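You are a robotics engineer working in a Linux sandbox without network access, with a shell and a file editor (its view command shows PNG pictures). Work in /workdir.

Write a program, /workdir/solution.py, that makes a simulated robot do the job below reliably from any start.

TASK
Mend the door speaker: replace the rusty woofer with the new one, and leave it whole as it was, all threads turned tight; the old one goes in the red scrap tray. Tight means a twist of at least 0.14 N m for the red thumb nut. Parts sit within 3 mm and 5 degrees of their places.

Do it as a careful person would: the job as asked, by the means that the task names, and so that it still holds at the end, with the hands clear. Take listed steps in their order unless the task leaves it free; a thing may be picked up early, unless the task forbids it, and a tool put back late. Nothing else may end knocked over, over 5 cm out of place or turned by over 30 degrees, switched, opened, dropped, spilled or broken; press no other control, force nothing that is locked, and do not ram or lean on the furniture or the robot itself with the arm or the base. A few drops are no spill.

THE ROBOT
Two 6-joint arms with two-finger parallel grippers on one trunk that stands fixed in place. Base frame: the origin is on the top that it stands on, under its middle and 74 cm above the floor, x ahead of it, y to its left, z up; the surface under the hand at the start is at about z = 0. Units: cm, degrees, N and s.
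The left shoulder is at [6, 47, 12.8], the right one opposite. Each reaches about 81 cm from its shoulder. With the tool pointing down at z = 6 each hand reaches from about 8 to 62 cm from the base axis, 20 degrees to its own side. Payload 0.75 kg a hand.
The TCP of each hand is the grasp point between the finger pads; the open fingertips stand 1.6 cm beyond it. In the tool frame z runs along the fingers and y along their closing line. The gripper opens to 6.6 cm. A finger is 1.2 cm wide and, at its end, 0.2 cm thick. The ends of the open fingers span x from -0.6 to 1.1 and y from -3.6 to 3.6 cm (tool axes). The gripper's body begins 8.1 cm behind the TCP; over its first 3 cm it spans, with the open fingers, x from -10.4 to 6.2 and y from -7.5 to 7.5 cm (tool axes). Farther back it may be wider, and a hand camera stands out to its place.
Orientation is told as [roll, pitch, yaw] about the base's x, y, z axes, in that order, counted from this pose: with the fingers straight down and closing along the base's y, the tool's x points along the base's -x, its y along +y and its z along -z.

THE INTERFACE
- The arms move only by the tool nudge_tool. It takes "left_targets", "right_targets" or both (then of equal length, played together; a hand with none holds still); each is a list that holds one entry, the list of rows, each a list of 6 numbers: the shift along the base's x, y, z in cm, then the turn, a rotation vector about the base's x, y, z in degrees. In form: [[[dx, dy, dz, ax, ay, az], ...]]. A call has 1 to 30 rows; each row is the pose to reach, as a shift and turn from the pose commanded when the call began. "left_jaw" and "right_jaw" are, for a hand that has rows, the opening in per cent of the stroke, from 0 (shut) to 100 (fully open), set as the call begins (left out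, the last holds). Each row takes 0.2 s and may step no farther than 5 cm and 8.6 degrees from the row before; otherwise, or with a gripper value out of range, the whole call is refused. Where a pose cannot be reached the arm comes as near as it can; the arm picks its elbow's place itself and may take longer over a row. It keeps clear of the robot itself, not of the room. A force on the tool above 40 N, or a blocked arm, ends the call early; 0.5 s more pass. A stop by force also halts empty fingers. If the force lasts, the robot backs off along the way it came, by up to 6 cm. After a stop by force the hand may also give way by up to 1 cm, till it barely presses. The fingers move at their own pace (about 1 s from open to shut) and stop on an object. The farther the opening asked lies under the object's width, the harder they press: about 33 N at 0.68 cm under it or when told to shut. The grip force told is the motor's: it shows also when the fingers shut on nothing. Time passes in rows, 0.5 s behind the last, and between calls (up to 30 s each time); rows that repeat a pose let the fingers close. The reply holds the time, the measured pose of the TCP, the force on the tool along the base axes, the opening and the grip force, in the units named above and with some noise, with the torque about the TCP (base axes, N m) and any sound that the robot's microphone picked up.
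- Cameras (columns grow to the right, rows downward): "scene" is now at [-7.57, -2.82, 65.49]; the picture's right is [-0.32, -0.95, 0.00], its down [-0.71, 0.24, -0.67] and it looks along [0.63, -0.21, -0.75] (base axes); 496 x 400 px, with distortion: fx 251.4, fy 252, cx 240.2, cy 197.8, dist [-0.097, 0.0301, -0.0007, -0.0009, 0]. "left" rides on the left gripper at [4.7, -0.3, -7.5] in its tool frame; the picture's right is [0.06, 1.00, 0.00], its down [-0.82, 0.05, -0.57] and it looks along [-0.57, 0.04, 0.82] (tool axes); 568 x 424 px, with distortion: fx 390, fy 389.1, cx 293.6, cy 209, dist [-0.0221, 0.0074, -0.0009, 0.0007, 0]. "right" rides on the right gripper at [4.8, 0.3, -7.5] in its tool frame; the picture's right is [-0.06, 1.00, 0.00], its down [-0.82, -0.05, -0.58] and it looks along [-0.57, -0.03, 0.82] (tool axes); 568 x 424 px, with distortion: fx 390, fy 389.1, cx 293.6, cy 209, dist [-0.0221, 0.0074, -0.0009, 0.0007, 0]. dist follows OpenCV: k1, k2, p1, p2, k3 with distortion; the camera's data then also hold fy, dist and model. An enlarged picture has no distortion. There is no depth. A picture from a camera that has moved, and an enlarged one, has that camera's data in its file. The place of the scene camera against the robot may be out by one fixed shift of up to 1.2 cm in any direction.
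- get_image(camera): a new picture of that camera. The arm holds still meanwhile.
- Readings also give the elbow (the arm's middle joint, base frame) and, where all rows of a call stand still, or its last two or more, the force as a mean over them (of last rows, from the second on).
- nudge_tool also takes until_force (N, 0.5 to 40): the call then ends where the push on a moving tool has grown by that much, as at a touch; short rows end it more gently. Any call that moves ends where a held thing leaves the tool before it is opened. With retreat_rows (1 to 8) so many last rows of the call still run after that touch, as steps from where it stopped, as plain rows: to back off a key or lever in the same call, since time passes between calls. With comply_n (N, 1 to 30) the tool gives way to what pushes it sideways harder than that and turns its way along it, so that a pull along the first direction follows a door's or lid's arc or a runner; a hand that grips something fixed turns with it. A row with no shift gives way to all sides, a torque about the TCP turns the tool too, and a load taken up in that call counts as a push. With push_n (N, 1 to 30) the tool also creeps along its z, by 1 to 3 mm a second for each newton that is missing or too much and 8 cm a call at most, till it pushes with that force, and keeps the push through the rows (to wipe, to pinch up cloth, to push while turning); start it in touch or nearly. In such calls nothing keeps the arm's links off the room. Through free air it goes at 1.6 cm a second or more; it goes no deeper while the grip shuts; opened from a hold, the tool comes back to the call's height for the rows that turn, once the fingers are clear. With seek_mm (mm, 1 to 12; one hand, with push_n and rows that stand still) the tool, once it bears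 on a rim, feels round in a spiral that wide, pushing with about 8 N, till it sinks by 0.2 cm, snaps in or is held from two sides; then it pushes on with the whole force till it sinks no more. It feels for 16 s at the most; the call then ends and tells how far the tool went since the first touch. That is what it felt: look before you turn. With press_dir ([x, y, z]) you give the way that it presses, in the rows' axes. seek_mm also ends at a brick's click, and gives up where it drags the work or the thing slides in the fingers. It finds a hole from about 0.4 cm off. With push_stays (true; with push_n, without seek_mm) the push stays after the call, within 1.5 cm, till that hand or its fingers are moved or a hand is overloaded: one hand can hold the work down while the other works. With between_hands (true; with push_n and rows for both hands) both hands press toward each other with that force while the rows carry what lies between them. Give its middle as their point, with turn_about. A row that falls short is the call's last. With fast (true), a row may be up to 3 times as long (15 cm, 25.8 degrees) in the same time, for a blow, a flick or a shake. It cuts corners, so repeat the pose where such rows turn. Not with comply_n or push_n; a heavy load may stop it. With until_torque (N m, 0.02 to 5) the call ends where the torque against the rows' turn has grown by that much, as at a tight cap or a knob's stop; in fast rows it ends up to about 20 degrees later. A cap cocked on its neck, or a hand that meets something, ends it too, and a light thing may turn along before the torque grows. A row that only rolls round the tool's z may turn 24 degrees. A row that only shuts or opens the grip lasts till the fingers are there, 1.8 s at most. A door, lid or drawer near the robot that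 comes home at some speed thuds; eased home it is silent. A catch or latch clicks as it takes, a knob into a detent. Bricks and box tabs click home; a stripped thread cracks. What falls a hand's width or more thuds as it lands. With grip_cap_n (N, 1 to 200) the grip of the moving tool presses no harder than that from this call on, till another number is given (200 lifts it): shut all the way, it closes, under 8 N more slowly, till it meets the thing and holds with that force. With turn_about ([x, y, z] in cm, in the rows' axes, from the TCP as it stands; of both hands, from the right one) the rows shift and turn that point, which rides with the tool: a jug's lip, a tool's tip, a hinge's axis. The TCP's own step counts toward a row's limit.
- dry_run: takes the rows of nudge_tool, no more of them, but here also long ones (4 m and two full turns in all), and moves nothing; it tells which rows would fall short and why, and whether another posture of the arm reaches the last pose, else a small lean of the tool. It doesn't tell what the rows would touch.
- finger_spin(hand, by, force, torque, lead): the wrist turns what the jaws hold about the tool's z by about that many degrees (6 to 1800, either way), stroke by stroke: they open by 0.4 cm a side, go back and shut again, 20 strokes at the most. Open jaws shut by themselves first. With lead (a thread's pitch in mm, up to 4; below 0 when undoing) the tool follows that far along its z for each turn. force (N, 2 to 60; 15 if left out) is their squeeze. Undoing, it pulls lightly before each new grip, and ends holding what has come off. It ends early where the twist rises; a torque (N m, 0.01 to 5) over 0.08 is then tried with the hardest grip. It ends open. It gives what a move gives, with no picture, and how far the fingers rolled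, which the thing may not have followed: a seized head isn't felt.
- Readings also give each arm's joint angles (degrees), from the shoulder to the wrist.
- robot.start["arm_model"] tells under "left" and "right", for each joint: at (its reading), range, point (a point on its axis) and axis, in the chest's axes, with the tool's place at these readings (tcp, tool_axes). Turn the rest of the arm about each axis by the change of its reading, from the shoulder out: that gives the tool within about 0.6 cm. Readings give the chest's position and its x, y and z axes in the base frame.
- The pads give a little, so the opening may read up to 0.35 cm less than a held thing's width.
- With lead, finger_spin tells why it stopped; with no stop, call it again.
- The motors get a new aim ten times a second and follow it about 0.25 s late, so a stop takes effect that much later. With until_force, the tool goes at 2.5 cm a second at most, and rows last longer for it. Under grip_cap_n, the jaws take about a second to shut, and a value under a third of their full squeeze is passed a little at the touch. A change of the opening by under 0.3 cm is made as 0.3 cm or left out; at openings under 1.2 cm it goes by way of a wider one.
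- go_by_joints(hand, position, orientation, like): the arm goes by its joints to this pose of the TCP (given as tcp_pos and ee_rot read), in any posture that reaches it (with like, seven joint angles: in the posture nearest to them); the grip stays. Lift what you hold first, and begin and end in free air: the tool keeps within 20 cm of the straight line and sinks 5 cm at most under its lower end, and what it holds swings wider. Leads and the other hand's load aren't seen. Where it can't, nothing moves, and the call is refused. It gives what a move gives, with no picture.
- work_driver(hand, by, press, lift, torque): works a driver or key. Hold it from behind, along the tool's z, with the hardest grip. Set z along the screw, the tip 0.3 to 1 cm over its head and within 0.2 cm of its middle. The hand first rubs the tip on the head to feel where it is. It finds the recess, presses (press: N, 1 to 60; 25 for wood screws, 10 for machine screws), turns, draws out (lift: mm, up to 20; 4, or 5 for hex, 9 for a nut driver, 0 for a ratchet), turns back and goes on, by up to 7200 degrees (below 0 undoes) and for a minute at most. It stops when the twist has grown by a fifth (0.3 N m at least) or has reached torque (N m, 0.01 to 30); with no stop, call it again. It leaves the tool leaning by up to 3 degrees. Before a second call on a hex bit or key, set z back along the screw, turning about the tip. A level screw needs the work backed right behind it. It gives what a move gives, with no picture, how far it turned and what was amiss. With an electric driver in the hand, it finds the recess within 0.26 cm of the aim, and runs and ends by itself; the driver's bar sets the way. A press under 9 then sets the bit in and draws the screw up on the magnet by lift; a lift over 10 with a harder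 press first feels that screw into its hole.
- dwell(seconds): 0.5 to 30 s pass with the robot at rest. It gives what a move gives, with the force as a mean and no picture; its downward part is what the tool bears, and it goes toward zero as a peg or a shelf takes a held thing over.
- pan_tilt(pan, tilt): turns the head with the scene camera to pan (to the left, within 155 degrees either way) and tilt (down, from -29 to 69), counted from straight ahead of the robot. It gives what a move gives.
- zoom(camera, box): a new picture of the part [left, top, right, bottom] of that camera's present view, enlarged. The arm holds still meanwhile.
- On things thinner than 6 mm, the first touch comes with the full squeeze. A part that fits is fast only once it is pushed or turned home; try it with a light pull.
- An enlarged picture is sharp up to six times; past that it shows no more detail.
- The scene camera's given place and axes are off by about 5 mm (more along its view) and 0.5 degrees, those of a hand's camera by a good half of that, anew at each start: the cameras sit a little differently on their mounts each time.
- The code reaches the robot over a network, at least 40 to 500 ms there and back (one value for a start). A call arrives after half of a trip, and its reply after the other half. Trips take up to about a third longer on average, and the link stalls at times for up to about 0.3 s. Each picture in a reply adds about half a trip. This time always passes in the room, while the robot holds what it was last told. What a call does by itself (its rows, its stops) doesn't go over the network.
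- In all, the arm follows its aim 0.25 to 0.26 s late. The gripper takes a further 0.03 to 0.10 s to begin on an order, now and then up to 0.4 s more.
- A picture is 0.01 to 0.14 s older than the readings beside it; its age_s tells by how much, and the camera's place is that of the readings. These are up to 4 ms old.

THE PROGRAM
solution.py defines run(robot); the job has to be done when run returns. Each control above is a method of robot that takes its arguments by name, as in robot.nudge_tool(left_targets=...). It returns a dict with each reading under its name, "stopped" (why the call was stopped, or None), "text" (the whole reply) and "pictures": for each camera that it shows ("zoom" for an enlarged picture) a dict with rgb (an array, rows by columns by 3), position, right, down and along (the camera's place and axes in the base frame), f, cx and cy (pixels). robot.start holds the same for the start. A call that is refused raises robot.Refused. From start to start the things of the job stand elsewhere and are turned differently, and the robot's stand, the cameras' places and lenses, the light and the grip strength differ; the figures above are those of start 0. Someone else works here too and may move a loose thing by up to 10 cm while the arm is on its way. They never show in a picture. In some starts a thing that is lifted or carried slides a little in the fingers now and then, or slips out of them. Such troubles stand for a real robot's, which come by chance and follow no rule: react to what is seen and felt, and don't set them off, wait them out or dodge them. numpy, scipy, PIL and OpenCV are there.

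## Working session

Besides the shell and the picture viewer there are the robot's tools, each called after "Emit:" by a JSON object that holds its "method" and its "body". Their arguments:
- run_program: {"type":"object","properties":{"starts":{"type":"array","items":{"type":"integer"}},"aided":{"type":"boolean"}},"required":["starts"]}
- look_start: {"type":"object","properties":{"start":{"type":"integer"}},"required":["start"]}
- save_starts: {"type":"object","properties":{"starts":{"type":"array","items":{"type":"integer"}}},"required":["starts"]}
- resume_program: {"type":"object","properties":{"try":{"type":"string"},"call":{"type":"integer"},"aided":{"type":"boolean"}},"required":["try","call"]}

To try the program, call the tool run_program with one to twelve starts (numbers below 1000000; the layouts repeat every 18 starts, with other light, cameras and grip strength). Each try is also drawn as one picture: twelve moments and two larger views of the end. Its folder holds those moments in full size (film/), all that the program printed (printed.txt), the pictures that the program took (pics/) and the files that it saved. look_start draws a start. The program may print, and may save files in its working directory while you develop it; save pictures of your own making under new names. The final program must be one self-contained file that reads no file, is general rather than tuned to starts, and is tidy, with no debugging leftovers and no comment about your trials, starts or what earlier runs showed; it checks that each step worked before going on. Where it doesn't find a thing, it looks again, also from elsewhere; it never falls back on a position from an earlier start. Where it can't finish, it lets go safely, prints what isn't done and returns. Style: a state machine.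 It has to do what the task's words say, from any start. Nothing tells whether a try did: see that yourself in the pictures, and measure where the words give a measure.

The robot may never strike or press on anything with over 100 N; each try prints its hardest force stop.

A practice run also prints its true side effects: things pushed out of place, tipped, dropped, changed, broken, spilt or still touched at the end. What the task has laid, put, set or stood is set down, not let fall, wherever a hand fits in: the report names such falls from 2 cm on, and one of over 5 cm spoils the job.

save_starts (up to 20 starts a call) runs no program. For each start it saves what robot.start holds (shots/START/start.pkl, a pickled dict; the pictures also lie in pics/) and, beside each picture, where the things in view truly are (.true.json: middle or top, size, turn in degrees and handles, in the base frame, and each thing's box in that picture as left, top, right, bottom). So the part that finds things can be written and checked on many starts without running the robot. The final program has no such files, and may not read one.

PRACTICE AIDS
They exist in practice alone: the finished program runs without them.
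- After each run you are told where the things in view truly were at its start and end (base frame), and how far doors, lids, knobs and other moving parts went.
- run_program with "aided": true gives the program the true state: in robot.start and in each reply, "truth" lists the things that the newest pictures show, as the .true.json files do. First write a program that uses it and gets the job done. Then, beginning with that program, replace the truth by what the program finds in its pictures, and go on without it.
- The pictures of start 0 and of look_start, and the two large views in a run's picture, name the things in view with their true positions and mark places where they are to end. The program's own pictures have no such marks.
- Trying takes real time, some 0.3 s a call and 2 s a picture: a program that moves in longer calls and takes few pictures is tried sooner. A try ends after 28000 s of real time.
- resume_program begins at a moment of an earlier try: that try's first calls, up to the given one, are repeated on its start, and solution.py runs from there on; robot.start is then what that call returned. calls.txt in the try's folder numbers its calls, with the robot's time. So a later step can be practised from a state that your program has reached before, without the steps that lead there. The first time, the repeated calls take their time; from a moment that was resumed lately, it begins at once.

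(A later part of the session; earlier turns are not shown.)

```bash
cd /workdir && cat src/g_job.py src/e_belief.py
```

```text
# ---------------------------------------------------------------- the job

class Job(Handling):
    """The states. Each does one step, checks it and names the next."""

    def survey(self):
        world = self.world
        self.retire(self.left)
        self.retire(self.right)
        if not world.search(world.picture('scene'), 'board', (33, -10), 22):
            raise Trouble('the work board is not to be seen')
        world.see(self.close_up('board', 44), 'board')
        world.place('baffle', None, self.pose('board'), FIRM)
        world.place('cover', 'baffle', SEATS['cover'], FIRM)
        for name in ('baffle', 'tray', 'new woofer'):
            self.find(name, self.where('board'), 38)
        world.see(self.close_up('baffle', 17), 'baffle', NUDGED)
        world.search(self.close_up('new woofer', 12), 'new woofer', self.where('new woofer'), 1.3)
        for name in ('rusty woofer', *NUTS):
            world.place(name, 'baffle', SEATS[name], FIRM)
        return 'calibrate'

    def calibrate(self):
        """Learns from the fingers where each hand's camera sits, and from the speaker how each arm is off."""
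        world = self.world
        for arm, shift, stops in ((self.right, 0, ((0, 24), (60, 20), (-60, 18))),
                                  (self.left, -8, ((-75, 24), (-30, 18)))):
            for opening in (3.6, 6.6):
                arm.jaws(opening)
                world.see(world.picture(arm.side), arm.hand)
            aligned = False
            for yaw, height in stops:
                self.hop(arm, self.vantage(arm, put(self.pose('baffle'), (shift, 0, 4)), yaw, height))
                view = world.picture(arm.side)
                aligned = aligned or world.align(view)
                for name in ('baffle', 'board', 'new woofer') if aligned else ():
                    world.see(view, name)
            if not aligned:
                raise Trouble(f'the {arm.side} hand does not see the speaker')
            if arm is self.right:
                self.retire(arm)
        return 'decide'

    def decide(self):
        """Names the next step from what sits where."""
        world, held = self.world, self.held(self.right)
        self.glance()
        on = {name for name in SEATS if world.parent[name] == 'baffle'}
        if 'new woofer' in on:
            for nut in NUTS:
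                if nut not in self.tight:
                    return 'tighten' if nut in on else 'start_nut'
            return 'inspect' if 'cover' in on else 'close'
        if held in NUTS:
            return 'park_nut'
        if self.held(self.left) or not held and self.far('new woofer'):
            return 'fetch'
        if 'cover' in on:
            return 'uncover'
        if held == 'cover' or world.distance('baffle', world.corners('cover').mean(0)) < 6:
            return 'park_cover'
        if on & set(NUTS):
            return 'undo'
        return 'seat' if world.parent['rusty woofer'] == 'tray' else 'scrap'

    def fetch(self):
        """The left hand stands the new woofer where the right one reaches it."""
        left, name = self.left, 'new woofer'
        self.retire(self.right)
        self.take(left, name, 1.5, 'board')
        yaw = yaw_of(self.pose(name)) - yaw_of(left.tool() @ DOWN)
        self.set_down(left, self.free_spot(name, yaw, put(self.pose('baffle'), (-15, 0, 0)), (left, self.right)))
        if self.world.parent['cover'] != 'baffle':
            self.retire(left)
        return 'decide'

    def ledge(self):
        """The left hand's pose with its shut fingertips on the baffle's left ledge, leaning outwards."""
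        return self.pose('baffle') @ frame((-9.9, 0, BAFFLE_TOP + 0.2), turn((0, -30, 0)) @ turn((0, 0, 180))) \
            @ DOWN @ flat(-0.38, 0, -FINGERTIP)

    def uncover(self):
        """The left hand holds the baffle down while the right one pulls the cover off."""
        world, left, right = self.world, self.left, self.right
        self.hop(left, self.ledge() @ flat(0, 0, -14), jaw=6.6)
        left.move(self.ledge() @ flat(0, 0, -4))
        self.verify(left, 'baffle')
        left.move(self.ledge() @ flat(0, 0, -1.5), jaw=0, speed=5, rest=4)
        left.settle(self.ledge() @ flat(0, 0, -1.2), 0.1)
        self.reach_for(right, 'cover', flat(-1.0, 0, grip_for('cover').height) @ DOWN)
        left.move(raised(self.ledge(), 0.3), speed=3)
        left.press(20, 13, push_stays=True)
        self.grasp(right, 'cover')
        low = right.tool()
        for _ in range(6):
            right.follow([raised(right.command, z) for z in (0.4, 0.8, 1.2, 1.2)])
            self.check_hold(right)
            if right.tool()[2, 3] > low[2, 3] + 1.2:
                break
        left.ease()
        left.move(self.ledge() @ flat(0, 0, -10), speed=8)
        self.look(right, 'cover')
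        view = self.close_up('baffle', 17)
        if self.gained('cover', view) < LIP:
            self.put_back('cover', low)
        world.see(view, 'baffle', NUDGED)
        self.retire(left)
        return 'park_cover'

    def park_cover(self):
        right, baffle = self.right, self.pose('baffle')
        self.take(right, 'cover', 1.5)
        spot = self.free_spot('cover', yaw_of(baffle), put(baffle, (8, 0, 0)), (right,))
        if right.joints_for(self.bring(right, spot), 5) is None:
            spot = spot @ flat(0, 0, 0, 180)
        self.set_down(right, spot)
        return 'decide'

    def undo(self):
        """Unscrews a nut stroke by stroke, until it can be lifted off its stud."""
        world, right = self.world, self.right
        nut = next(nut for nut in NUTS if world.parent[nut] == 'baffle')
        self.reach_for(right, nut, self.grip_on(right, nut, 150))
        for stroke in range(14):
            self.regrip(nut, WRIST)
            self.screw(nut, -WRIST)
            if stroke < 7 or stroke % 2 == 0:
                continue
            low, rest = right.tool(), world.rest[nut]
            world.hand_over(nut, right.hand, TAKEN)
            self.go(right, raised(low, 0.6), speed=2)
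            if self.gained(nut, world.picture('right')) > THREAD + 0.25:
                self.go(right, raised(right.tool(), 0.8), speed=2)
                return 'park_nut'
            right.move(low, speed=2)
            world.place(nut, 'baffle', rest, FIRM)
        raise Trouble(f'the {nut} does not come off')

    def park_nut(self):
        """Stands the nut on the baffle, beside the woofer."""
        nut = self.held(self.right)
        spot = put(self.pose('baffle'), (SEATS[nut][0, 3], 4.7, BAFFLE_TOP))
        self.set_down(self.right, flat(*spot, yaw_of(self.pose(nut)) - 15), 'baffle')
        return 'decide'

    def scrap(self):
        right, name = self.right, 'rusty woofer'
        seated = self.world.parent[name] == 'baffle'
        self.take(right, name, 2.2)
        if seated and self.gained(name, self.view) < 1.2:
            self.put_back(name, raised(right.tool(), -2.2))
        middle = flat(0, 0, TRAY_FLOOR, yaw_of(inv(self.pose('tray')) @ self.pose(name)))
        self.carry(right, raised(self.pose('tray') @ middle, 3.6))
        self.verify(right, 'tray', name)
        self.set_down(right, self.pose('tray') @ middle, 'tray', 'tray')
        return 'decide'

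    def seat(self):
        """Puts the new woofer over the studs, with its label the way up that the leaflet shows."""
        world, right, name = self.world, self.right, 'new woofer'
        self.take(right, name, 1.2, 'board')
        if not world.label_upright(self.view):
            world.place(name, right.hand, world.rest[name] @ flat(0, 0, 0, 180), TAKEN)
        self.lower_onto(name, STUD_TOP - BAFFLE_TOP)
        self.go(right, self.over(name, 0.2), speed=1.5)
        right.sink(self.height(name) + 0.25)
        self.compare(name)
        if self.height(name) > 0.25:
            raise Trouble('the new woofer does not go down on the baffle')
        self.release(right, self.seat_of(name), 'baffle')
        self.verify(right, 'baffle')
        return 'decide'

    def start_nut(self):
        """Sets a nut on its stud and gives it the first turn."""
        nut = next(nut for nut in NUTS if nut not in self.tight)
        self.take(self.right, nut, 2.0, 'baffle', wrist=-150)
        self.lower_onto(nut, STUD_TOP - BAFFLE_TOP - FLANGE)
        self.world.place(nut, 'baffle', raised(SEATS[nut], THREAD), FIRM)
        self.screw(nut, WRIST, until_torque=0.2)
        return 'tighten'

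    def tighten(self):
        """Runs a nut down stroke by stroke until it bears, and draws it tight."""
        right, nut = self.right, next(nut for nut in NUTS if nut not in self.tight)
        if norm(gap(self.pose(nut), right.tool())[:3]) > 3.5:
            self.reach_for(right, nut, self.grip_on(right, nut, -150))
        running, bearing = [], False
        for _ in range(12):
            self.regrip(nut, -WRIST)
            if not bearing and self.height(nut) > 0.11:
                bearing = self.screw(nut, WRIST, until_torque=0.2)
                running.append(right.torque)
            elif self.draw_tight(nut, np.clip(np.median(running + [0.07]), 0.02, 0.12)):
                break
        else:
            raise Trouble(f'the {nut} does not get tight')
        right.relax()
        right.jaws(grip_for(nut).opening)
        self.go(right, raised(right.tool(), 3), speed=6)
        self.tight.add(nut)
        return 'decide'

    def close(self):
        """Sets the cover over the lip and presses it until it is heard to snap home."""
        right, name = self.right, 'cover'
        self.take(right, name, 1.5)
        right.heard = ''
        self.lower_onto(name, LIP)
        right.press(30, 12)
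        right.ease()
        self.compare(name)
        home = 'snap' in right.heard and self.height(name) < 0.3
        self.release(right, self.seat_of(name), 'baffle' if home else None)
        if not home:
            raise Trouble('the cover does not snap home')
        return 'decide'

    def inspect(self):
        """With both hands clear, sees that the cover sits on the baffle and the rusty woofer lies in the tray."""
        world = self.world
        self.retire(self.right)
        self.retire(self.left)
        if not world.see(self.close_up('baffle', 17), 'baffle', NUDGED):
            raise Lost('baffle')
        if not world.see(self.close_up('tray', 15), 'tray', NUDGED):
            raise Lost('tray')
        return 'done'

    def recover(self):
        """After a setback: lets go of what is fast, draws back, and finds what has gone missing."""
        world = self.world
        for arm in (self.right, self.left):
            self.missing = self.dropped(arm) or self.missing
            if self.held(arm):
                self.go(arm, raised(arm.tool(), 1.0), speed=3)
            elif arm.tool()[2, 3] < 20:
                arm.relax()
                arm.jaws(arm.width + 1.2)
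                arm.move(raised(arm.tool(), 4), speed=5)
        for arm in (self.right, self.left):
            if not self.held(arm):
                self.retire(arm)
            elif self.held(arm) == self.missing:
                world.loosen(self.missing, 2 * SLIPPED)
                self.verify(arm, self.missing)
                self.missing = None
        if self.missing:
            self.find(self.missing, self.where(self.missing), 12)
        self.missing = None
        return 'decide'

    def give_up(self):
        """Stands down what the hands hold, takes them clear and tells what is left to do."""
        for arm in (self.right, self.left):
            with suppress(Trouble, self.robot.Refused):
                name = self.held(arm)
                if name:
                    spot = self.free_spot(name, yaw_of(self.pose(name)), self.where(name), (arm,))
                    self.carry(arm, raised(spot, 1.3))
                    self.go(arm, self.bring(arm, raised(spot, -0.2)), speed=2)
                    self.release(arm, spot)
            with suppress(Trouble, self.robot.Refused):
                arm.jaws(arm.width + 1.2)
                self.retire(arm)
        parent = self.world.parent
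        mended = parent.get('new woofer') == 'baffle'
        steps = {'rusty woofer in the tray': parent.get('rusty woofer') == 'tray',
                 'new woofer on the baffle': mended,
                 **{f'{nut} tight': nut in self.tight for nut in NUTS},
                 'cover back on': mended and parent.get('cover') == 'baffle'}
        print('Not done:', ', '.join(step for step, done in steps.items() if not done) or 'the last check')

    def work(self, state='survey'):
        setbacks = Counter()
        while state != 'done':
            try:
                state = getattr(self, state)()
            except (Trouble, self.robot.Refused) as trouble:
                print(f'Setback in {state}: {trouble}')
                setbacks[state] += 1
                if setbacks[state] > 4:
                    return self.give_up()
                self.missing = getattr(trouble, 'name', self.missing)
                state = 'survey' if state in ('survey', 'calibrate') else 'recover'
        return print('The speaker is mended.')


def run(robot):
    Job(robot).work()


# ---------------------------------------------------------------- where things are

FIRM = np.zeros(6)


def lying(shift, spin):
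    """Doubt about a thing that stands on something level."""
    return np.array([shift, shift, 0.02, 0.05, 0.05, spin])


class Belief:
    """Cameras, hands and things as a tree of frames, with the joint covariance of their errors."""
    PLAY = np.array([0.06, 0.06, 0.06, 0.15, 0.15, 0.15])
    ENOUGH = 0.55            # share of a thing's edge points that must lie on edges

    def __init__(self, robot, arms):
        self.robot, self.arms = robot, arms
        self.joints = {side + ' joints': arm for side, arm in arms.items()}
        names = ['scene', *arms, *self.joints, *(arm.hand for arm in arms.values()), *SHAPES]
        self.slot = {name: slice(6 * i, 6 * i + 6) for i, name in enumerate(names)}
        self.cov = np.zeros((6 * len(names),) * 2)
        self.parent, self.rest = {}, {}
        told = {name: View(name, picture).told for name, picture in robot.start['pictures'].items()}
        self.place('scene', None, told['scene'], (0.7, 0.7, 0.9, 0.5, 0.5, 0.5))
        for side, arm in arms.items():
            self.place(side + ' joints', None, np.eye(4), (1.2, 1.2, 1.2, 3.5, 3.5, 4.5))
            self.place(arm.hand, side + ' joints', np.eye(4), self.PLAY)
            self.place(side, arm.hand, inv(arm.read) @ told[side], (0.2, 0.2, 0.45, 0.3, 0.3, 0.3))

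    # The filter

    def place(self, name, parent, pose, doubt):
        """Starts a frame afresh at a pose in its parent."""
        self.parent[name], self.rest[name] = parent, pose
        self.cov[self.slot[name]] = self.cov[:, self.slot[name]] = 0
        self.loosen(name, doubt)

    def hand_over(self, name, parent, doubt):
        """Lets a thing ride on another frame from now on."""
        self.place(name, parent, inv(self.pose(parent)) @ self.pose(name), doubt)

    def loosen(self, name, doubt):
        self.cov[self.slot[name], self.slot[name]] += np.diag(np.square(doubt))

    def pose(self, name):
        if name is None:
            return np.eye(4)
        if name in self.joints:
            return self.joints[name].chain(self.joints[name].q + self.joints[name].offsets)[0]
        return self.pose(self.parent[name]) @ self.rest[name]

    def where(self, name):
        return self.pose(name)[:3, 3]

    def sway(self, name):
        """How each error in the filter moves a frame, as a twist about the base."""
        H = np.zeros((6, len(self.cov)))
        while name is not None:
            T = self.pose(name)
            if name in self.joints:
                arm = self.joints[name]
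                H[:, self.slot[name]] = adjoint(frame(T[:3, 3])) @ arm.chain(arm.q + arm.offsets)[1]
            else:
                H[:, self.slot[name]] = adjoint(T)
            name = self.parent[name]
        return H

    def relative(self, name, other):
        return adjoint(inv(self.pose(name))) @ (self.sway(name) - self.sway(other))

    def absorb(self, H, fit, distance, rough=1):
        """Kalman update with a fit, whose weight is capped by what the shapes are true to."""
        floor = np.diag(np.r_[[0.015 + 0.0012 * distance] * 3, [0.12] * 3] ** 2) * rough ** 2
        gain = self.cov @ H.T @ inv(np.eye(6) + fit.weight @ (H @ self.cov @ H.T + floor))
        change = gain @ fit.pull
        self.cov -= gain @ fit.weight @ H @ self.cov
        self.cov = (self.cov + self.cov.T) / 2
        for name in self.rest:
            if name in self.joints:
                self.joints[name].offsets += change[self.slot[name]]
            else:
                self.rest[name] = self.rest[name] @ twist(change[self.slot[name]])
        for arm in self.arms.values():
            arm.play = self.rest[arm.hand]

    def age(self, arm):
        """What the joint model does not explain of a hand's pose changes as the arm moves."""
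        kept, slot = np.exp(-0.03 - arm.travel / 15), self.slot[arm.hand]
        self.rest[arm.hand] = arm.play = twist(kept * gap(arm.play, np.eye(4)))
        self.cov[slot] *= kept
        self.cov[:, slot] *= kept
        self.loosen(arm.hand, self.PLAY * np.sqrt(1 - kept ** 2))
        arm.travel = 0.0

    # Looking

    def picture(self, camera, point=None, half=None):
        """A picture; with a point, one enlarged to half cm on either side of it."""
        view = View(camera, self.robot.get_image(camera=camera)['pictures'][camera])
        for arm in self.arms.values():
            self.age(arm)
        view.aim = np.eye(4)
        if point is None:
            return view
        spot = put(inv(self.pose(camera)), point)
        extent = view.size / 2 * np.clip(2 * half * view.focal[0] / spot[2] / view.size[0], 1 / 6, 1)
        middle = view.pixel(spot).clip(extent, view.size - extent)
        corners = [int(v) for v in np.r_[middle - extent, middle + extent]]
        near = View(camera, self.robot.zoom(camera=camera, box=corners)['pictures']['zoom'])
        near.aim = inv(view.told) @ near.told
        return near

    def known(self):
        return [name for name in SHAPES if name in self.rest]

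    def family(self, name):
        """A thing and those that sit fast on it."""
        return [name] + [n for n in self.known() if self.parent[n] == name]

    def parts(self, view, name, also=()):
        """What is fitted for a thing or a hand, and what may hide it, in the camera."""
        back, mine, others = inv(self.pose(view.camera) @ view.aim), [], []
        for arm in self.arms.values():
            T = back @ arm.tool()
            shapes, into = (FINGERS, mine) if name == arm.hand else (FINGER_HULLS, others)
            into += [(WRIST_HULL, T)] + [(shapes[k], T @ flat(0, k * arm.width / 2, 0)) for k in BOTH]
            others += [(LINK_HULL, back @ aimed(arm.elbow, end)) for end in (arm.shoulder, put(arm.read, (0, 0, -20)))]
        family = list(dict.fromkeys([*self.family(name), *also])) if name in SHAPES else []
        mine += [(SHAPES[n], back @ self.pose(n)) for n in family]
        return mine, others + [(SHAPES[n], back @ self.pose(n)) for n in self.known() if n not in family]

    def see(self, view, name, slack=None):
        """Fits a thing where it is believed to be and, with slack, also near there. True if it shows."""
        mine, others = self.parts(view, name)
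        H = self.relative(name, view.camera)
        cov = H @ self.cov @ H.T
        fit = view.fit(mine, others, cov)
        if slack is not None and fit.share < 0.9:
            wide = view.fit(mine, others, cov + np.diag(np.square(slack)))
            if wide.share >= self.ENOUGH and wide.hits > 1.08 * fit.hits + 3:
                self.loosen(name, slack)
                fit = wide
        if fit.share >= self.ENOUGH:
            self.absorb(H, fit, norm(mine[0][1][:3, 3]))
        return fit.share >= self.ENOUGH

    def glimpse(self, view, name, slack):
        """A thing's pose in this picture if it may have moved by slack, or None; the belief stays."""
        H = self.relative(name, view.camera)
        fit = view.fit(*self.parts(view, name), H @ self.cov @ H.T + np.diag(np.square(slack)))
        return self.pose(name) @ twist(fit.change) if fit.share >= self.ENOUGH else None

    def align(self, view):
        """Fits all things as one, for a camera whose place is still too vague to tell them apart."""
        mine, others = self.parts(view, 'baffle', self.known())
        H = self.relative('baffle', view.camera)
        fit = max((view.fit(mine, others, H @ self.cov @ H.T) for _ in range(3)), key=lambda fit: fit.hits)
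        if fit.share >= self.ENOUGH:
            self.absorb(H, fit, norm(mine[0][1][:3, 3]), rough=5)
        return fit.share >= self.ENOUGH

    def label_upright(self, view):
        """Whether the longer line of print on the new woofer's label is on the side of its +y."""
        x, y = np.meshgrid(np.linspace(-1.4, 1.4, 57), np.linspace(-0.8, 0.8, 33))
        T = inv(self.pose(view.camera) @ view.aim) @ self.pose('new woofer')
        ink = tone(view.sample(view.soft, view.pixel(put(T, np.stack([x, y, 0 * x + 4.85], -1)))))[..., 1]
        return (np.abs(np.gradient(ink, axis=1)) * (np.abs(x) > 1.0) * y).sum() > 0

    def corners(self, name):
        return put(self.pose(name), CORNERS[name])

    def distance(self, name, points, outline=np.zeros((1, 2))):
        """How far an outline about each of the points stays from a thing, seen from above."""
        return outside((rim(self.corners(name))[:, None] - outline).reshape(-1, 2), points)

    def floor(self, points, name):
        """The height of what a thing would stand on at these points."""
        height = np.zeros(len(points))
        for below, top in (('board', BOARD_TOP), ('tray', TRAY_FLOOR), ('baffle', BAFFLE_TOP)):
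            if below == name:
                break
            if below in self.rest:
                height[self.distance(below, points) < 0] = self.pose(below)[2, 3] + top
        return height

    def likely(self, view, name, centre, radius, spacing, yaws, stance, count):
        """The likeliest places of a thing on a grid about centre, as (score, spot, yaw)."""
        line = np.arange(-radius, radius + 0.01, spacing)
        spots = np.array([(x, y, 0) for x in line for y in line if np.hypot(x, y) <= radius]) + (*centre[:2], 0)
        spots[:, 2] = self.floor(spots, name)
        odds = np.where(spots[:, 2] > 0.5, 1, 0.8)
        for other in self.known() if name in SMALL else ():
            if other != name and other in (*SMALL, 'cover') and self.where(other)[2] < 8:
                odds[self.distance(other, spots) < -0.3] = 0
        shifts = (spots - (*centre[:2], BOARD_TOP)) @ (self.pose(view.camera) @ view.aim)[:3, :3]
        scores, best = np.zeros((len(yaws), len(spots))), []
        for i, yaw in enumerate(yaws):
            self.place(name, None, flat(*centre[:2], BOARD_TOP, yaw) @ stance, FIRM)
            scores[i] = view.sweep(self.parts(view, name)[0], shifts, spacing) * odds
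        for _ in range(count):
            i, j = np.unravel_index(scores.argmax(), scores.shape)
            best.append((scores[i, j], spots[j], yaws[i]))
            scores[:, norm(spots - spots[j], axis=1) < 3 * spacing] = 0
        return best

    def search(self, view, name, centre, radius, stance=np.eye(4)):
        """Looks for a thing on any level surface within radius of centre. True if it is found."""
        before = self.parent.get(name), self.rest.get(name), self.cov.copy()
        size = np.abs(CORNERS[name][:, :2]).max()
        spacing = np.clip(min(size / 7, radius / 8), 0.4, 2.5)
        yaws = np.linspace(-90, 90, int(np.pi * size / spacing), endpoint=False) if size > 2 else np.zeros(1)
        yaws += yaw_of(self.pose(name)) if name in self.rest else -90
        places = [self.likely(view, name, spot, 1.25 * spacing, spacing / 2.5, yaws, stance, 1)[0]
                  for _, spot, _ in self.likely(view, name, centre, radius, spacing, yaws, stance, 12)]
        doubt, found = lying(spacing, 90 / len(yaws) if size > 2 else 0), []
        for _, spot, yaw in sorted(places, key=lambda place: -place[0])[:3]:
            self.place(name, None, flat(*spot, yaw) @ stance, doubt)
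            H, (mine, others) = self.relative(name, view.camera), self.parts(view, name)
            fit = view.fit(mine, others, H @ self.cov @ H.T)
            shows = fit.share >= self.ENOUGH and fit.hits > 0.3 * len(view.edges(mine, [])[0])
            found.append((fit.hits * fit.share * shows, self.rest[name]))
        score, pose = max(found, key=lambda pair: pair[0])
        self.place(name, None, pose, doubt)
        if score and self.see(view, name):
            return True
        self.parent[name], self.rest[name], self.cov = before
        if self.rest[name] is None:
            del self.rest[name]
        return False
```

```bash
cd /workdir && cat src/a_geometry.py src/b_shapes.py src/d_arm.py
```

```text
"""Mend the door speaker.

Cover off, thumb nuts off, rusty woofer into the tray, new woofer onto the studs,
nuts on and tight, cover back on.  The parts are found by laying edge models over the
pictures; one Kalman filter holds their poses together with the errors of the cameras
and of the arms' joints.  Lengths are in cm, angles in degrees.
"""
from collections import Counter, namedtuple
from contextlib import suppress

import cv2
import numpy as np
from numpy.linalg import inv, norm, solve
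from scipy.spatial import ConvexHull
from scipy.spatial.transform import Rotation


# ---------------------------------------------------------------- poses

def turn(vector):
    return cv2.Rodrigues(np.radians(np.array(vector, float)))[0]


def turn_of(R):
    return Rotation.from_matrix(R).as_rotvec(degrees=True)


def frame(position=(0, 0, 0), R=np.eye(3)):
    T = np.eye(4)
    T[:3, :3], T[:3, 3] = R, position
    return T


def flat(x, y, z, yaw=0):
    return frame((x, y, z), turn((0, 0, yaw)))


def aimed(start, end):
    return frame(start, Rotation.align_vectors([end - start], [(0, 0, 1)])[0].as_matrix())


def yaw_of(T):
    return np.degrees(np.arctan2(T[1, 0], T[0, 0]))


def tilt_of(T):
    return np.degrees(np.arccos(np.clip(T[2, 2], -1, 1)))


def raised(T, height):
    return flat(0, 0, height) @ T


def twist(change):
    return frame(change[:3], turn(change[3:]))


def gap(goal, T):
    """Shift and turn from T to goal, along the axes that both are given in."""
    return np.r_[goal[:3, 3] - T[:3, 3], turn_of(goal[:3, :3] @ T[:3, :3].T)]


def put(T, points):
    return np.asarray(points) @ T[:3, :3].T + T[:3, 3]


def unit(v):
    return v / np.maximum(norm(v, axis=-1, keepdims=True), 1e-9)


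def adjoint(T):
    """Carries a small shift and turn from the frame T into the frame that T is given in."""
    R = T[:3, :3]
    return np.block([[R, np.radians(np.cross(T[:3, 3], R.T).T)], [0 * R, R]])


DOWN = frame(R=np.diag([-1.0, 1.0, -1.0]))


# ---------------------------------------------------------------- shapes

def box(length, width, x=0, y=0):
    return np.array([[1, -1], [1, 1], [-1, 1], [-1, -1]]) * (length / 2, width / 2) + (x, y)


def disc(radius, x=0, y=0, n=40):
    t = np.arange(n) * 2 * np.pi / n
    return np.c_[np.cos(t), np.sin(t)] * radius * (1 + (np.pi / n) ** 2 / 3) + (x, y)


# How the tone changes on crossing an edge outwards: weights on the steps in
# brightness and in redness, and on their sizes where the sign is unknown.
PLAIN = (0, 0, 0, 0)
DARK = (1.3, 0, 0, 0)
SHADE = (-2, 0, 0, 0)
FOLD = (0, 0, 3, 2)
SPOT = (3, 0, 0, 0)
WOOD = (-0.7, -1.7, 0, 0)
RED = (0, -2, 0, 0)
KNOB = (0, -2.5, 0.6, 0)
BRASS = (0.5, 0, 1.2, 2)
RUBBER = (0.7, 1.8, 0, 0)
GREY = (0, 0, 0.5, 3.5)
COOL = (0, 2.2, 0, 0)
STEEL = (0.8, 0, 0.3, 3.5)
RUST = (0.5, 0, 0.7, 2.5)
RUSTY_CAP = (-0.5, 0, 0.7, 2.5)
HOLE = (0, 0, 1.5, 3)


class Solid:
    """A convex prism or frustum, with sample points along the edges that can be seen."""

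    def __init__(self, low, z0, z1, outline=PLAIN, crease=PLAIN, high=None, spacing=0.3):
        A = np.c_[low, np.full(len(low), z0)]
        B = np.c_[low if high is None else high, np.full(len(low), z1)]
        side, up = unit(np.cross(np.roll(A, -1, 0) - A, B - A)), np.array([0, 0, 1.0])
        self.corners = np.vstack([A, B])
        self.normals = np.vstack([side, up, -up])
        self.levels = np.r_[(side * A).sum(1), z1, -z0]
        rows = []
        for i in range(len(A) if any(outline + crease) else 0):
            j = (i + 1) % len(A)
            for a, b, one, other, inner in ((B[i], B[j], up, side[i], crease),
                                            (A[i], A[j], -up, side[i], PLAIN),
                                            (A[i], B[i], side[i - 1], side[i], PLAIN)):
                n = round(norm(b - a) / spacing + 0.3)
                rows += [np.r_[a + (k + 0.5) / n * (b - a), unit(b - a), one, other, outline, inner]
                         for k in range(n)]
        self.samples = np.array(rows).reshape(-1, 20)

    def hides(self, eye, points):
        rate = (points - eye) @ self.normals.T
        t = (self.levels - 0.03 - self.normals @ eye) / np.where(rate == 0, 1e-9, rate)
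        return np.where(rate < 0, t, 0).max(1).clip(0) < np.where(rate >= 0, t, 1).min(1).clip(None, 1)


BOTH = (1, -1)
STUD = 6.8                # from the baffle's middle
BAFFLE_TOP = 3.1
STUD_TOP = 4.5
LIP = 0.65                # the rim on the baffle that the cover goes over
FLANGE = 0.3
PITCH = 0.08
THREAD = 0.5              # how far a nut climbs before it is free
BOARD_TOP = 1.2
TRAY_FLOOR = 0.4
FINGERTIP = 1.6           # beyond the TCP


def woofer(flange, cap):
    return [Solid(disc(5.9, n=72), 0, FLANGE, flange),
            Solid(disc(5.0, n=20), FLANGE, 2.95, high=disc(2.2, n=20)),
            Solid(disc(2.75), 3.25, 4.7), cap,
            *(Solid(disc(0.95, k * STUD, n=24), 0, FLANGE, flange, spacing=0.14) for k in BOTH),
            *(Solid(box(0.8, 1.2, k * 5.9), -0.05, FLANGE + 0.05) for k in BOTH),
            *(Solid(disc(0.31, k * STUD, n=12), 0.299, 0.301, HOLE, spacing=0.15) for k in BOTH)]


def finger(k):
    blade = Solid(box(3.21, 1.546, 0.072, k * 1.159), -2.4, FINGERTIP, DARK,
                  high=box(1.0, 0.167, 0.383, k * 0.083), spacing=0.1)
    x, z = blade.samples[:, 0], blade.samples[:, 2]
    blade.samples = blade.samples[(z > -1) | ((x < 0) & (z > -2.39))]
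    return [blade]


def finger_hull(k):
    return [Solid(box(3.6, 2.4, 0.05, k * 1.0), -2.4, 1.7, high=box(1.25, 0.45, 0.38, k * 0.1)),
            Solid(box(5.2, 6, 0.2, k * 2.85), -8, -2.3, high=box(3.7, 6, 0, k * 2.85))]


NUT = [Solid(disc(1.093, n=32), 1.445, 2.353, KNOB, spacing=0.2),
       Solid(disc(1.006, n=32), 2.2, 2.487, KNOB, FOLD, spacing=0.2),
       Solid(disc(0.615, n=16), 0, 1.6, BRASS, spacing=0.2),
       Solid(disc(0.286, n=12), 2.486, 2.488, SPOT, spacing=0.15)]
SHAPES = {
    'board': [Solid(box(69.8, 27.8), BOARD_TOP - 0.02, BOARD_TOP, COOL, spacing=0.6)],
    'tray': [Solid(box(18.55, 18.55), 0, 2.62, RED, high=box(19, 19), spacing=0.5)],
    'baffle': [Solid(box(21, 16), 1.5, BAFFLE_TOP, WOOD, SHADE)]
              + [Solid(box(2.4, 16, k * 9.3), 0, 1.5) for k in BOTH]
              + [Solid(disc(0.2, k * STUD, n=12), BAFFLE_TOP, STUD_TOP) for k in BOTH]
              + [Solid(box(17.43, 0.25, 0, k * 6.465), BAFFLE_TOP, BAFFLE_TOP + LIP, RUBBER) for k in BOTH]
              + [Solid(box(0.25, 13.18, k * 8.59), BAFFLE_TOP, BAFFLE_TOP + LIP, RUBBER) for k in BOTH],
    'cover': [Solid(box(18.12, 13.9), 0, 5.8, GREY, SHADE), Solid(box(5.88, 1.33), 5.8, 7.47, DARK)],
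    'rusty woofer': woofer(RUST, Solid(disc(2.58), 4.78, 4.8, RUSTY_CAP)),
    'new woofer': woofer(STEEL, Solid(disc(1.97), 4.83, 4.85, RUBBER, spacing=0.15)),
    'right nut': NUT,
    'left nut': NUT,
}
SMALL = ('rusty woofer', 'new woofer', 'right nut', 'left nut')
CORNERS = {name: np.vstack([solid.corners for solid in shape]) for name, shape in SHAPES.items()}
FINGERS = {k: finger(k) for k in BOTH}
FINGER_HULLS = {k: finger_hull(k) for k in BOTH}
WRIST_HULL = [Solid(box(12, 15), -24, -8.1)]
LINK_HULL = [Solid(disc(4.5, n=8), -4, 34)]


def rim(points):
    """The corners of the points' outline, seen from above."""
    return points[ConvexHull(points[:, :2]).vertices, :2]


def outside(outline, points):
    """How far the points lie outside a convex outline; negative inside."""
    sides = ConvexHull(outline).equations
    return (points[..., :2] @ sides[:, :2].T + sides[:, 2]).max(-1)


# ---------------------------------------------------------------- arms

class Trouble(Exception):
    """A step cannot be done."""


class Arm:
    """One arm: its readings, its joint model with the estimated offsets, and its moves.

    Goals are true poses of the tool. A joint sags under gravity and starts to move only when its
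    command has crossed its friction band, so the command is tracked and led by that much.
    """
    JOINTS = [0, 1, 3, 4, 5, 6]
    SAG = np.array([0, 1.7, 0.75, 0.8, 0.8, 0])         # per cm that a degree lowers the TCP
    BAND = np.array([0.13, 0.08, 0.4, 0.11, 0.2, 0.18])
    STRETCHED = 24                                      # the elbow's angle under which straight moves fail
    BENT = np.array([-360, -360, 50, -360, -360, -360])  # keeps the search on the elbow's right side
    DRAG = np.array([0, 1.3, 0, 0, 0, 0])               # more band, likewise per cm

    def __init__(self, robot, side):
        self.robot, self.side = robot, side
        self.hand = side + ' hand'
        model = robot.start['arm_model'][side]
        self.zero, self.limits, self.points, self.axes = (
            np.array(model[key])[self.JOINTS] for key in ('at', 'range', 'point', 'axis'))
        self.limits[2, 0] = self.STRETCHED
        self.tip = frame(model['tcp'], Rotation.from_matrix(np.transpose(model['tool_axes'])).as_matrix())
        self.chest = frame(robot.start['chest position'], np.transpose(robot.start['chest axes']))
        self.shoulder = put(self.chest, self.points[1])
        self.offsets, self.play, self.travel, self.read = np.zeros(6), np.eye(4), 0.0, None
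        self.heard = ''
        self.note(robot.start)
        self.rebase()

    def chain(self, q):
        """The tool's pose at these joint angles, and what a degree of each joint does to it."""
        T, screws = self.chest, []
        for point, axis, angle in zip(self.points, self.axes, q - self.zero):
            screws.append((put(T, point), T[:3, :3] @ axis))
            R = turn(axis * angle)
            T = T @ frame(point - R @ point, R)
        T = T @ self.tip
        points, axes = np.transpose(screws, (1, 0, 2))
        return T, np.vstack([np.radians(np.cross(axes, T[:3, 3] - points)).T, axes.T])

    def note(self, reply):
        """Takes the readings; the pose is finer than the joint angles, so these are fitted to it."""
        side = self.side
        R = Rotation.from_euler('xyz', reply[side + '_ee_rot'], degrees=True).as_matrix()
        self.q = np.array(reply[side + '_joint angles'])[self.JOINTS]
        self.elbow = np.array(reply[side + '_elbow'])
        self.width = reply[side + '_grip_width']
        self.squeeze = reply[side + '_finger_force']
        self.force = np.array(reply[side + '_wrist_force'])
        self.torque = np.dot(reply[side + '_wrist_torque'], R[:, 2])
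        read = frame(reply[side + '_tcp_pos'], R) @ DOWN
        T, J = self.chain(self.q)
        self.q += solve(J.T @ J + 1e-4 * np.eye(6), J.T @ gap(read, T))
        if self.read is not None:
            moved = gap(read, self.read)
            self.travel += norm(moved[:3]) + norm(moved[3:]) / 4
        self.read = read

    def slack(self, q):
        """Each joint's sag and half the width of its friction band."""
        lever, heavy = -self.chain(q)[1][2], self.squeeze > 10 and 5 < self.width < 6
        return lever * (self.SAG + 0.45 * heavy), self.BAND + self.DRAG * np.abs(lever)

    def relaxed(self):
        """The command that leaves every joint in the middle of its friction band."""
        return self.chain(self.q - self.slack(self.q)[0])[0]

    def rebase(self):
        """Starts the track of the command afresh, where the robot has set it by itself."""
        self.command, self.vague, self.heading = self.relaxed(), np.ones(6), np.zeros(6)

    def tool(self):
        return self.chain(self.q + self.offsets)[0] @ self.play

    def solve_for(self, goal, q):
        """The joint angles nearest to q that give this pose, or None."""
        for _ in range(40):
            T, J = self.chain(q)
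            miss = gap(goal, T)
            if norm(miss) < 1e-3:
                return q
            step = solve(J.T @ J + 1e-4 * np.eye(6), J.T @ miss)
            q = q + step / max(1, np.abs(step).max() / 25)
        return None

    def joints_for(self, goal, margin=2):
        """The joint readings that put the tool at the goal, or None if it is out of reach."""
        q = self.solve_for(goal @ inv(self.play), np.maximum(self.q + self.offsets, self.BENT))
        if q is None:
            return None
        q = (q - self.offsets + 180) % 360 - 180
        return q if ((q > self.limits[:, 0] + margin) & (q < self.limits[:, 1] - margin)).all() else None

    def change_for(self, goal):
        q = self.joints_for(goal)
        if q is None:
            raise Trouble(f'the {self.side} arm cannot reach {goal[:3, 3].round(1)}')
        return q - self.q

    def follow(self, poses, jaw=None, **options):
        """Commands these poses one after the other; False if a stop that was asked for ends them."""
        options[self.side + '_targets'] = [[gap(T, self.command).tolist() for T in poses]]
        if jaw is not None:
            options[self.side + '_jaw'] = float(np.clip(jaw / 0.066, 0, 100))
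        reply = self.robot.nudge_tool(**options)
        self.note(reply)
        self.command, stopped = poses[-1], reply['stopped']
        self.heard += reply.get('heard') or ''
        if stopped or 'push_n' in options:
            self.rebase()
        if stopped and not any(key.startswith('until') for key in options):
            raise Trouble(stopped)
        if norm(gap(self.command, self.read)[:3]) > 6:
            self.rebase()
            raise Trouble(f'the {self.side} arm does not follow')
        return not stopped

    def drive(self, change, speed=12.0, rest=1, **options):
        """Changes the joints by so much, with the TCP on a straight line."""
        first, goal = self.q, self.q + change
        start = self.chain(first)[0][:3, 3]
        way = self.chain(goal)[0][:3, 3] - start
        swing = max(norm(self.chain(q)[1][3:] @ change) for q in (first, goal))
        n = int(np.ceil(max(7.5 * norm(way) / speed, swing / 4.2, np.abs(change).max() / 5, 1)))
        sag, band = self.slack(first)
        lead = self.solve_for(self.command, first) - first + sag
        bias, lead = (lead - self.heading * band).clip(-0.4, 0.4), lead.clip(-band, band)
        passed, heading, poses = first, np.zeros(6), []
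        for t in np.arange(1, n + 1) / n:
            t = t * t * (3 - 2 * t)
            between = first + t * change
            q = self.solve_for(frame(start + t * way, self.chain(between)[0][:3, :3]), between)
            q = between if q is None else q
            moved, (sag, band) = np.abs(q - passed) > 0.03, self.slack(q)
            heading, passed = np.where(moved, np.sign(q - passed), heading), np.where(moved, q, passed)
            lead = np.where(heading, heading * band + bias * (heading == self.heading), lead)
            poses.append(self.chain(q + lead - sag)[0])
        poses += poses[-1:] * rest
        for i in range(0, len(poses), 30):
            self.follow(poses[i:i + 30], **options)
        self.heading = np.where(heading, heading, self.heading)
        self.vague += 0.04 ** 2
        spread, aim = self.vague + 0.25 ** 2, goal + lead - sag
        gain = (heading * change > 0.4) * self.vague / spread
        error = (self.q + heading * band - sag - aim).clip(-2 * np.sqrt(spread), 2 * np.sqrt(spread))
        self.command, self.vague = self.chain(aim + gain * error)[0], self.vague * (1 - gain)

    def move(self, goal, **options):
        self.drive(self.change_for(goal), **options)

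    def fold(self, goal):
        """Goes to an upright pose by the joints, the only way out of a stretched elbow."""
        like = np.insert(self.q + self.change_for(goal), 2, 0).tolist()
        self.note(self.robot.go_by_joints(hand=self.side, position=goal[:3, 3].tolist(), orientation=[0, 0, 0], like=like))
        self.rebase()

    def sink(self, depth):
        """Lowers the tool by the shoulder alone, so that it does not stray sideways."""
        self.drive(np.eye(6)[1] * -depth / self.chain(self.q)[1][2, 1], speed=1.5)

    def swung(self, goal, height):
        """The pose so high over the goal from which the tool sinks onto it."""
        q = self.q + self.change_for(goal) + self.offsets
        return self.chain(q + np.eye(6)[1] * height / self.chain(q)[1][2, 1])[0] @ self.play

    def settle(self, goal, within=0.05, tries=8):
        """Creeps onto the goal. Shoulder and elbow stick most, so small errors are left to the wrist."""
        weights = np.array([20, 20, 6, 1, 1, 1])
        for _ in range(tries):
            miss = gap(goal, self.tool())
            if norm(miss[:3] * weights[:3]) < 20 * within and norm(miss[3:]) < 0.8:
                return
            J, free = self.chain(self.q + self.offsets)[1], np.ones(6)
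            change = solve(J, miss)
            for joint, least in ((1, 0.45), (2, 0.22)):
                if abs(change[joint]) < least:
                    free[joint] = 0
                    change = np.linalg.lstsq(J * free * weights[:, None], miss * weights, rcond=None)[0]
            self.drive(0.9 * change, speed=5)

    def roll(self, angle, rise=0.0, **options):
        """Turns the last joint alone, clockwise for a positive angle, while the tool rises by so much."""
        n, start, self.heading = int(np.ceil(abs(angle) / 23.6)), self.relaxed(), np.zeros(6)
        poses = [raised(start @ flat(0, 0, 0, t * angle), t * rise) for t in np.r_[np.linspace(0, 1, n + 1), 1]]
        return self.follow(poses, **options)

    def relax(self):
        self.heading = np.zeros(6)
        self.follow([self.relaxed()])

    def press(self, force, rows, **options):
        self.follow([self.command] * rows, push_n=force, press_dir=[0, 0, -1], **options)

    def ease(self):
        """Takes the push off again after a press."""
        self.press(1, 8)

    def jaws(self, opening, **options):
        self.follow([self.command] * 2, jaw=opening, **options)
        return self.width
```

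```bash
cd /workdir && cat src/c_vision.py; cat dev/x8.py dev/xc.py dev/build.py dev/ed.py
```

```text
# ---------------------------------------------------------------- pictures

def tone(rgb):
    level = np.log(rgb + 8.0)
    return np.stack([level.mean(-1), level[..., 0] - level[..., 1]], -1)


def likeness(change, step):
    """How well a change of tone across an edge matches the expected one; 1 is a clear edge."""
    return (np.concatenate([change, np.abs(change)], -1) * step).sum(-1).clip(0, 1)


def hidden(parts, points):
    out = np.zeros(len(points), bool)
    for shape, T in parts:
        back = inv(T)
        local = put(back, points)
        for solid in shape:
            out |= solid.hides(back[:3, 3], local)
    return out


RANDOM = np.random.default_rng(0)
Fit = namedtuple('Fit', 'change weight pull hits seen share')


class View:
    """One picture. Parts are given to it as (shape, pose in the camera)."""

    def __init__(self, camera, picture):
        self.camera = camera
        self.rgb = picture['rgb'].astype(np.float32)
        self.soft = cv2.GaussianBlur(self.rgb, (0, 0), 0.7)
        self.tones = {}
        self.size = np.array(self.rgb.shape[1::-1])
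        axes = np.c_[picture['right'], picture['down'], picture['along']]
        self.told = frame(picture['position'], Rotation.from_matrix(axes).as_matrix())
        self.focal = np.array([picture['f'], picture.get('fy', picture['f'])])
        self.centre = np.array([picture['cx'], picture['cy']])
        self.distortion = picture.get('dist', np.zeros(5))

    def pixel(self, points):
        depth = np.maximum(points[..., 2], 0.1)
        x, y = points[..., 0] / depth, points[..., 1] / depth
        k1, k2, p1, p2, _ = self.distortion
        r = np.minimum(x * x + y * y, 2.5)
        gain = 1 + k1 * r + k2 * r * r
        return self.centre + self.focal * np.stack([x * gain + 2 * p1 * x * y + p2 * (r + 2 * x * x),
                                                    y * gain + p1 * (r + 2 * y * y) + 2 * p2 * x * y], -1)

    def shows(self, points):
        uv = self.pixel(points)
        return (points[..., 2] > 2) & (uv > 3).all(-1) & (uv < self.size - 4).all(-1)

    @staticmethod
    def sample(image, uv):
        uv = uv.astype(np.float32)
        return cv2.remap(image, uv[..., 0], uv[..., 1], cv2.INTER_LINEAR, borderMode=cv2.BORDER_REPLICATE)

    def edges(self, parts, others):
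        """Visible edge points of the parts, their outward normals in the picture, and their steps."""
        rows = []
        for shape, T in parts:
            S = np.vstack([solid.samples for solid in shape])
            axes = (S[:, 3:12].reshape(-1, 3) @ T[:3, :3].T).reshape(-1, 9)
            rows.append(np.c_[put(T, S[:, :3]), axes, S[:, 12:]])
        points, along, one, other, outer, inner = np.split(np.vstack(rows), [3, 6, 9, 12, 16], 1)
        sight = unit(points)
        a, b = (one * sight).sum(1, keepdims=True), (other * sight).sum(1, keepdims=True)
        outline = (a < 0) != (b < 0)
        step = outer * outline + inner * ((a < -0.08) & (b < -0.08))
        out = np.cross(sight, along)
        out *= np.sign((out * (other + one * outline)).sum(1, keepdims=True))
        keep = np.flatnonzero(step.any(1) & self.shows(points))
        keep = keep[~hidden(parts + others, points[keep])]
        points, uv = points[keep], self.pixel(points[keep])
        normal = unit(self.pixel(points + 0.01 * along[keep]) - uv)[:, ::-1] * (1, -1)
        normal *= np.sign((normal * (self.pixel(points + 0.01 * out[keep]) - uv)).sum(1, keepdims=True))
        return points, normal, step[keep]

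    def seek(self, points, normal, step, reach):
        """The likeliest edges along each normal: their offsets in pixels, and how good they are."""
        offsets = np.arange(-int(reach) - 3, int(reach) + 4.0)
        line = self.pixel(points)[:, None] + offsets[:, None] * normal[:, None]
        aside = 1.2 * normal[:, None, ::-1] * (1, -1)
        line = sum(self.sample(self.soft, line + k * aside) for k in (-1, 0, 1)) / 3
        tones = tone(line)
        good = likeness(tones[:, 5:-1] - tones[:, 1:-5], step[:, None])
        slope = norm(line[:, 3:-1] - line[:, 1:-3], axis=2)
        a, b, c = slope[:, :-2], slope[:, 1:-1], slope[:, 2:]
        good *= (b >= a) & (b > c) & (good > 0.25)
        peak = offsets[3:-3] + np.clip(0.5 * (a - c) / np.minimum(a - 2 * b + c, -1e-6), -0.5, 0.5)
        best = np.argsort(-good * np.exp(-0.3 * (peak / reach) ** 2), axis=1)[:, :4]
        return np.take_along_axis(peak, best, 1), np.take_along_axis(good, best, 1)

    def fit(self, parts, others, cov):
        """The change of the first part's pose, with prior cov, that lays all parts on their edges."""
        lead, prior = parts[0][1], inv(cov + 1e-6 * np.eye(6))
        change, reach, last = np.zeros(6), None, 0
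        while last < 2:
            pose = lead @ twist(change)
            points, normal, step = self.edges([(s, pose @ inv(lead) @ T) for s, T in parts], others)
            if len(points) < 12:
                return Fit(change, np.zeros((6, 6)), np.zeros(6), 0, len(points), 0)
            local, uv = put(inv(pose), points), self.pixel(points)
            J = np.stack([((self.pixel(put(pose @ twist(e), local)) - uv) * normal).sum(1)
                          for e in 1e-3 * np.eye(6)], 1) / 1e-3
            reach = np.clip(reach / 2.4 if reach else 3 * np.sqrt((J @ cov * J).sum(1).mean()), 3, 70)
            last += reach == 3
            offsets, good = self.seek(points, normal, step, reach)
            more = hunt(J, offsets, good, change, prior, reach) if reach > 5 else np.zeros(6)
            for scale in (2.5, 1.8, 1.3, 1.0, 0.8, 0.7):
                miss = (J @ more)[:, None] - offsets
                trust = 0.3 * good / (1 + (miss / scale) ** 2) ** 2
                miss, trust = miss[np.arange(len(J)), trust.argmax(1)], trust.max(1)
                weight = J.T @ (J * trust[:, None])
                pull = weight @ (change + more) - J.T @ (trust * miss)
                more = solve(weight + prior, pull) - change
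            change = change + more
        hits = int(((np.abs(miss) < 1.2) & (trust > 0)).sum())
        return Fit(change, weight, pull, hits, len(J), hits / len(J))

    def sweep(self, parts, shifts, spacing):
        """How much of the parts' outline shows, blurred, under each of the shifts."""
        points, normal, step = (a[::len(a) // 90 + 1] for a in self.edges(parts, []))
        if len(points) < 12:
            return np.zeros(len(shifts))
        blur = max(0.8, round(0.35 * spacing * self.focal[0] / points[:, 2].mean(), 1))
        if blur not in self.tones:
            self.tones[blur] = tone(cv2.GaussianBlur(self.rgb, (0, 0), blur))
        tones = self.tones[blur]
        moved = points + shifts[:, None]
        uv = self.pixel(moved)
        change = self.sample(tones, uv + 1.8 * blur * normal) - self.sample(tones, uv - 1.8 * blur * normal)
        shown = self.shows(moved)
        return (likeness(change, step) * shown).sum(1) / np.maximum(shown.sum(1), 0.7 * len(points))


def hunt(J, offsets, good, change, prior, reach):
    """Random search, narrowing by steps, for the further change that lays most points on an edge."""
    some = RANDOM.permutation(len(J))[:250]
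    J, offsets, good = (a[some].astype(np.float32) for a in (J, offsets, good))
    cov, centre = inv(prior + J.T @ J / len(J) / (reach / 2) ** 2), np.zeros(6)
    for width in np.geomspace(max(2, reach / 6), 1.3, 12, dtype=np.float32):
        tries = centre + RANDOM.standard_normal((300, 6)) @ np.linalg.cholesky(cov).T
        tries[0] = centre
        miss = (tries.astype(np.float32) @ J.T)[:, None] - offsets.T
        score = (good.T / (1 + (miss / width) ** 2)).max(1).mean(1)
        score -= 0.002 * ((tries + change) @ prior * (tries + change)).sum(1)
        top = tries[np.argsort(-score)[:25]]
        cov, centre = 0.3 * cov + 0.7 * (top - centre).T @ (top - centre) / 25, top[:12].mean(0)
    return centre
_g=Handling.gained
def gained(s,*a):
    g=_g(s,*a); P('GAINED',round(g,2)); return g
Handling.gained=gained
def rel(job,name,tag=''):
    p=job.pose(name)[:2,3]; tr=job.robot.truth or []
    t=sorted([a for a in tr if 'centre' in a and (a['name'].endswith(name) or 'nut' in name and 'nut' in a['name'])],key=lambda a:norm(a['centre'][:2]-p))[:1]+[a for a in tr if a['name']=='speaker baffle']
    P('REL',tag,name,gap(inv(job.seat_of(name))@job.pose(name),np.eye(4)),[(a['centre'],a['yaw'],a.get('tilt')) for a in t])
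_o=Handling.tap
def tap_(s,name,tip):
    ok=_o(s,name,tip); rel(s,name,f'tap {ok}'); return ok
Handling.tap=tap_
_d=Handling.draw_tight
def dt(s,nut,f):
    rel(s,nut,f'bear {f:.2f}'); ok=_d(s,nut,f); rel(s,nut,f'tight {ok}'); return ok
Handling.draw_tight=dt
_l=Belief.label_upright
def lu(s,v):
    ok=_l(s,v); P('LABEL',ok); return ok
Belief.label_upright=lu
def experiment(job,state): states(job,state)
_g=Handling.gained
def gained(s,*a):
    g=_g(s,*a); P('GAINED',round(g,2)); return g
Handling.gained=gained
def rel(job,name,tag=''):
    p=job.pose(name)[:2,3]; tr=job.robot.truth or []
    t=sorted([a for a in tr if 'centre' in a and (a['name'].endswith(name) or 'nut' in name and 'nut' in a['name'])],key=lambda a:norm(a['centre'][:2]-p))[:1]+[a for a in tr if a['name']=='speaker baffle']
    P('REL',tag,name,gap(inv(job.seat_of(name))@job.pose(name),np.eye(4)),[(a['centre'],a['yaw'],a.get('tilt')) for a in t])
_o=Handling.tap
def tap_(s,name,tip):
    ok=_o(s,name,tip); rel(s,name,f'tap {ok}'); return ok
Handling.tap=tap_
_d=Handling.draw_tight
def dt(s,nut,f):
    rel(s,nut,f'bear {f:.2f}'); ok=_d(s,nut,f); rel(s,nut,f'tight {ok}'); return ok
Handling.draw_tight=dt
_l=Belief.label_upright
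def lu(s,v):
    ok=_l(s,v); P('LABEL',ok); return ok
Belief.label_upright=lu
#!/usr/bin/env python3
# build.py [experiment.py [snapshot glob]] -> solution.py
import sys,glob,base64,zlib
s=''.join(open(f).read() for f in sorted(glob.glob('/workdir/src/*.py')))
if len(sys.argv)>1:
    snap=''
    if len(sys.argv)>2:
        f=sorted(glob.glob('/workdir/runs/'+sys.argv[2]))[0]; print(f); snap=base64.b64encode(zlib.compress(open(f,'rb').read())).decode()
    s+=open('/workdir/dev/dbg.py').read()+open('/workdir/dev/wrap.py').read()+f'SNAP={snap!r}\n'+open(sys.argv[1]).read()
compile(s,'s','exec'); open('/workdir/solution.py','w').write(s)
def sub(p,*pairs):
    p='/workdir/src/'+[f for f in sorted(__import__('os').listdir('/workdir/src')) if f.startswith(p)][0]; s=open(p).read()
    for a,b in zip(pairs[::2],pairs[1::2]):
        if '…' in a:
            x,y=a.split('…'); i=s.index(x); j=s.index(y,i+len(x)); s=s[:i]+b+s[j:]
        else:
            assert s.count(a)==1,(p,a,s.count(a)); s=s.replace(a,b)
    open(p,'w').write(s)
```

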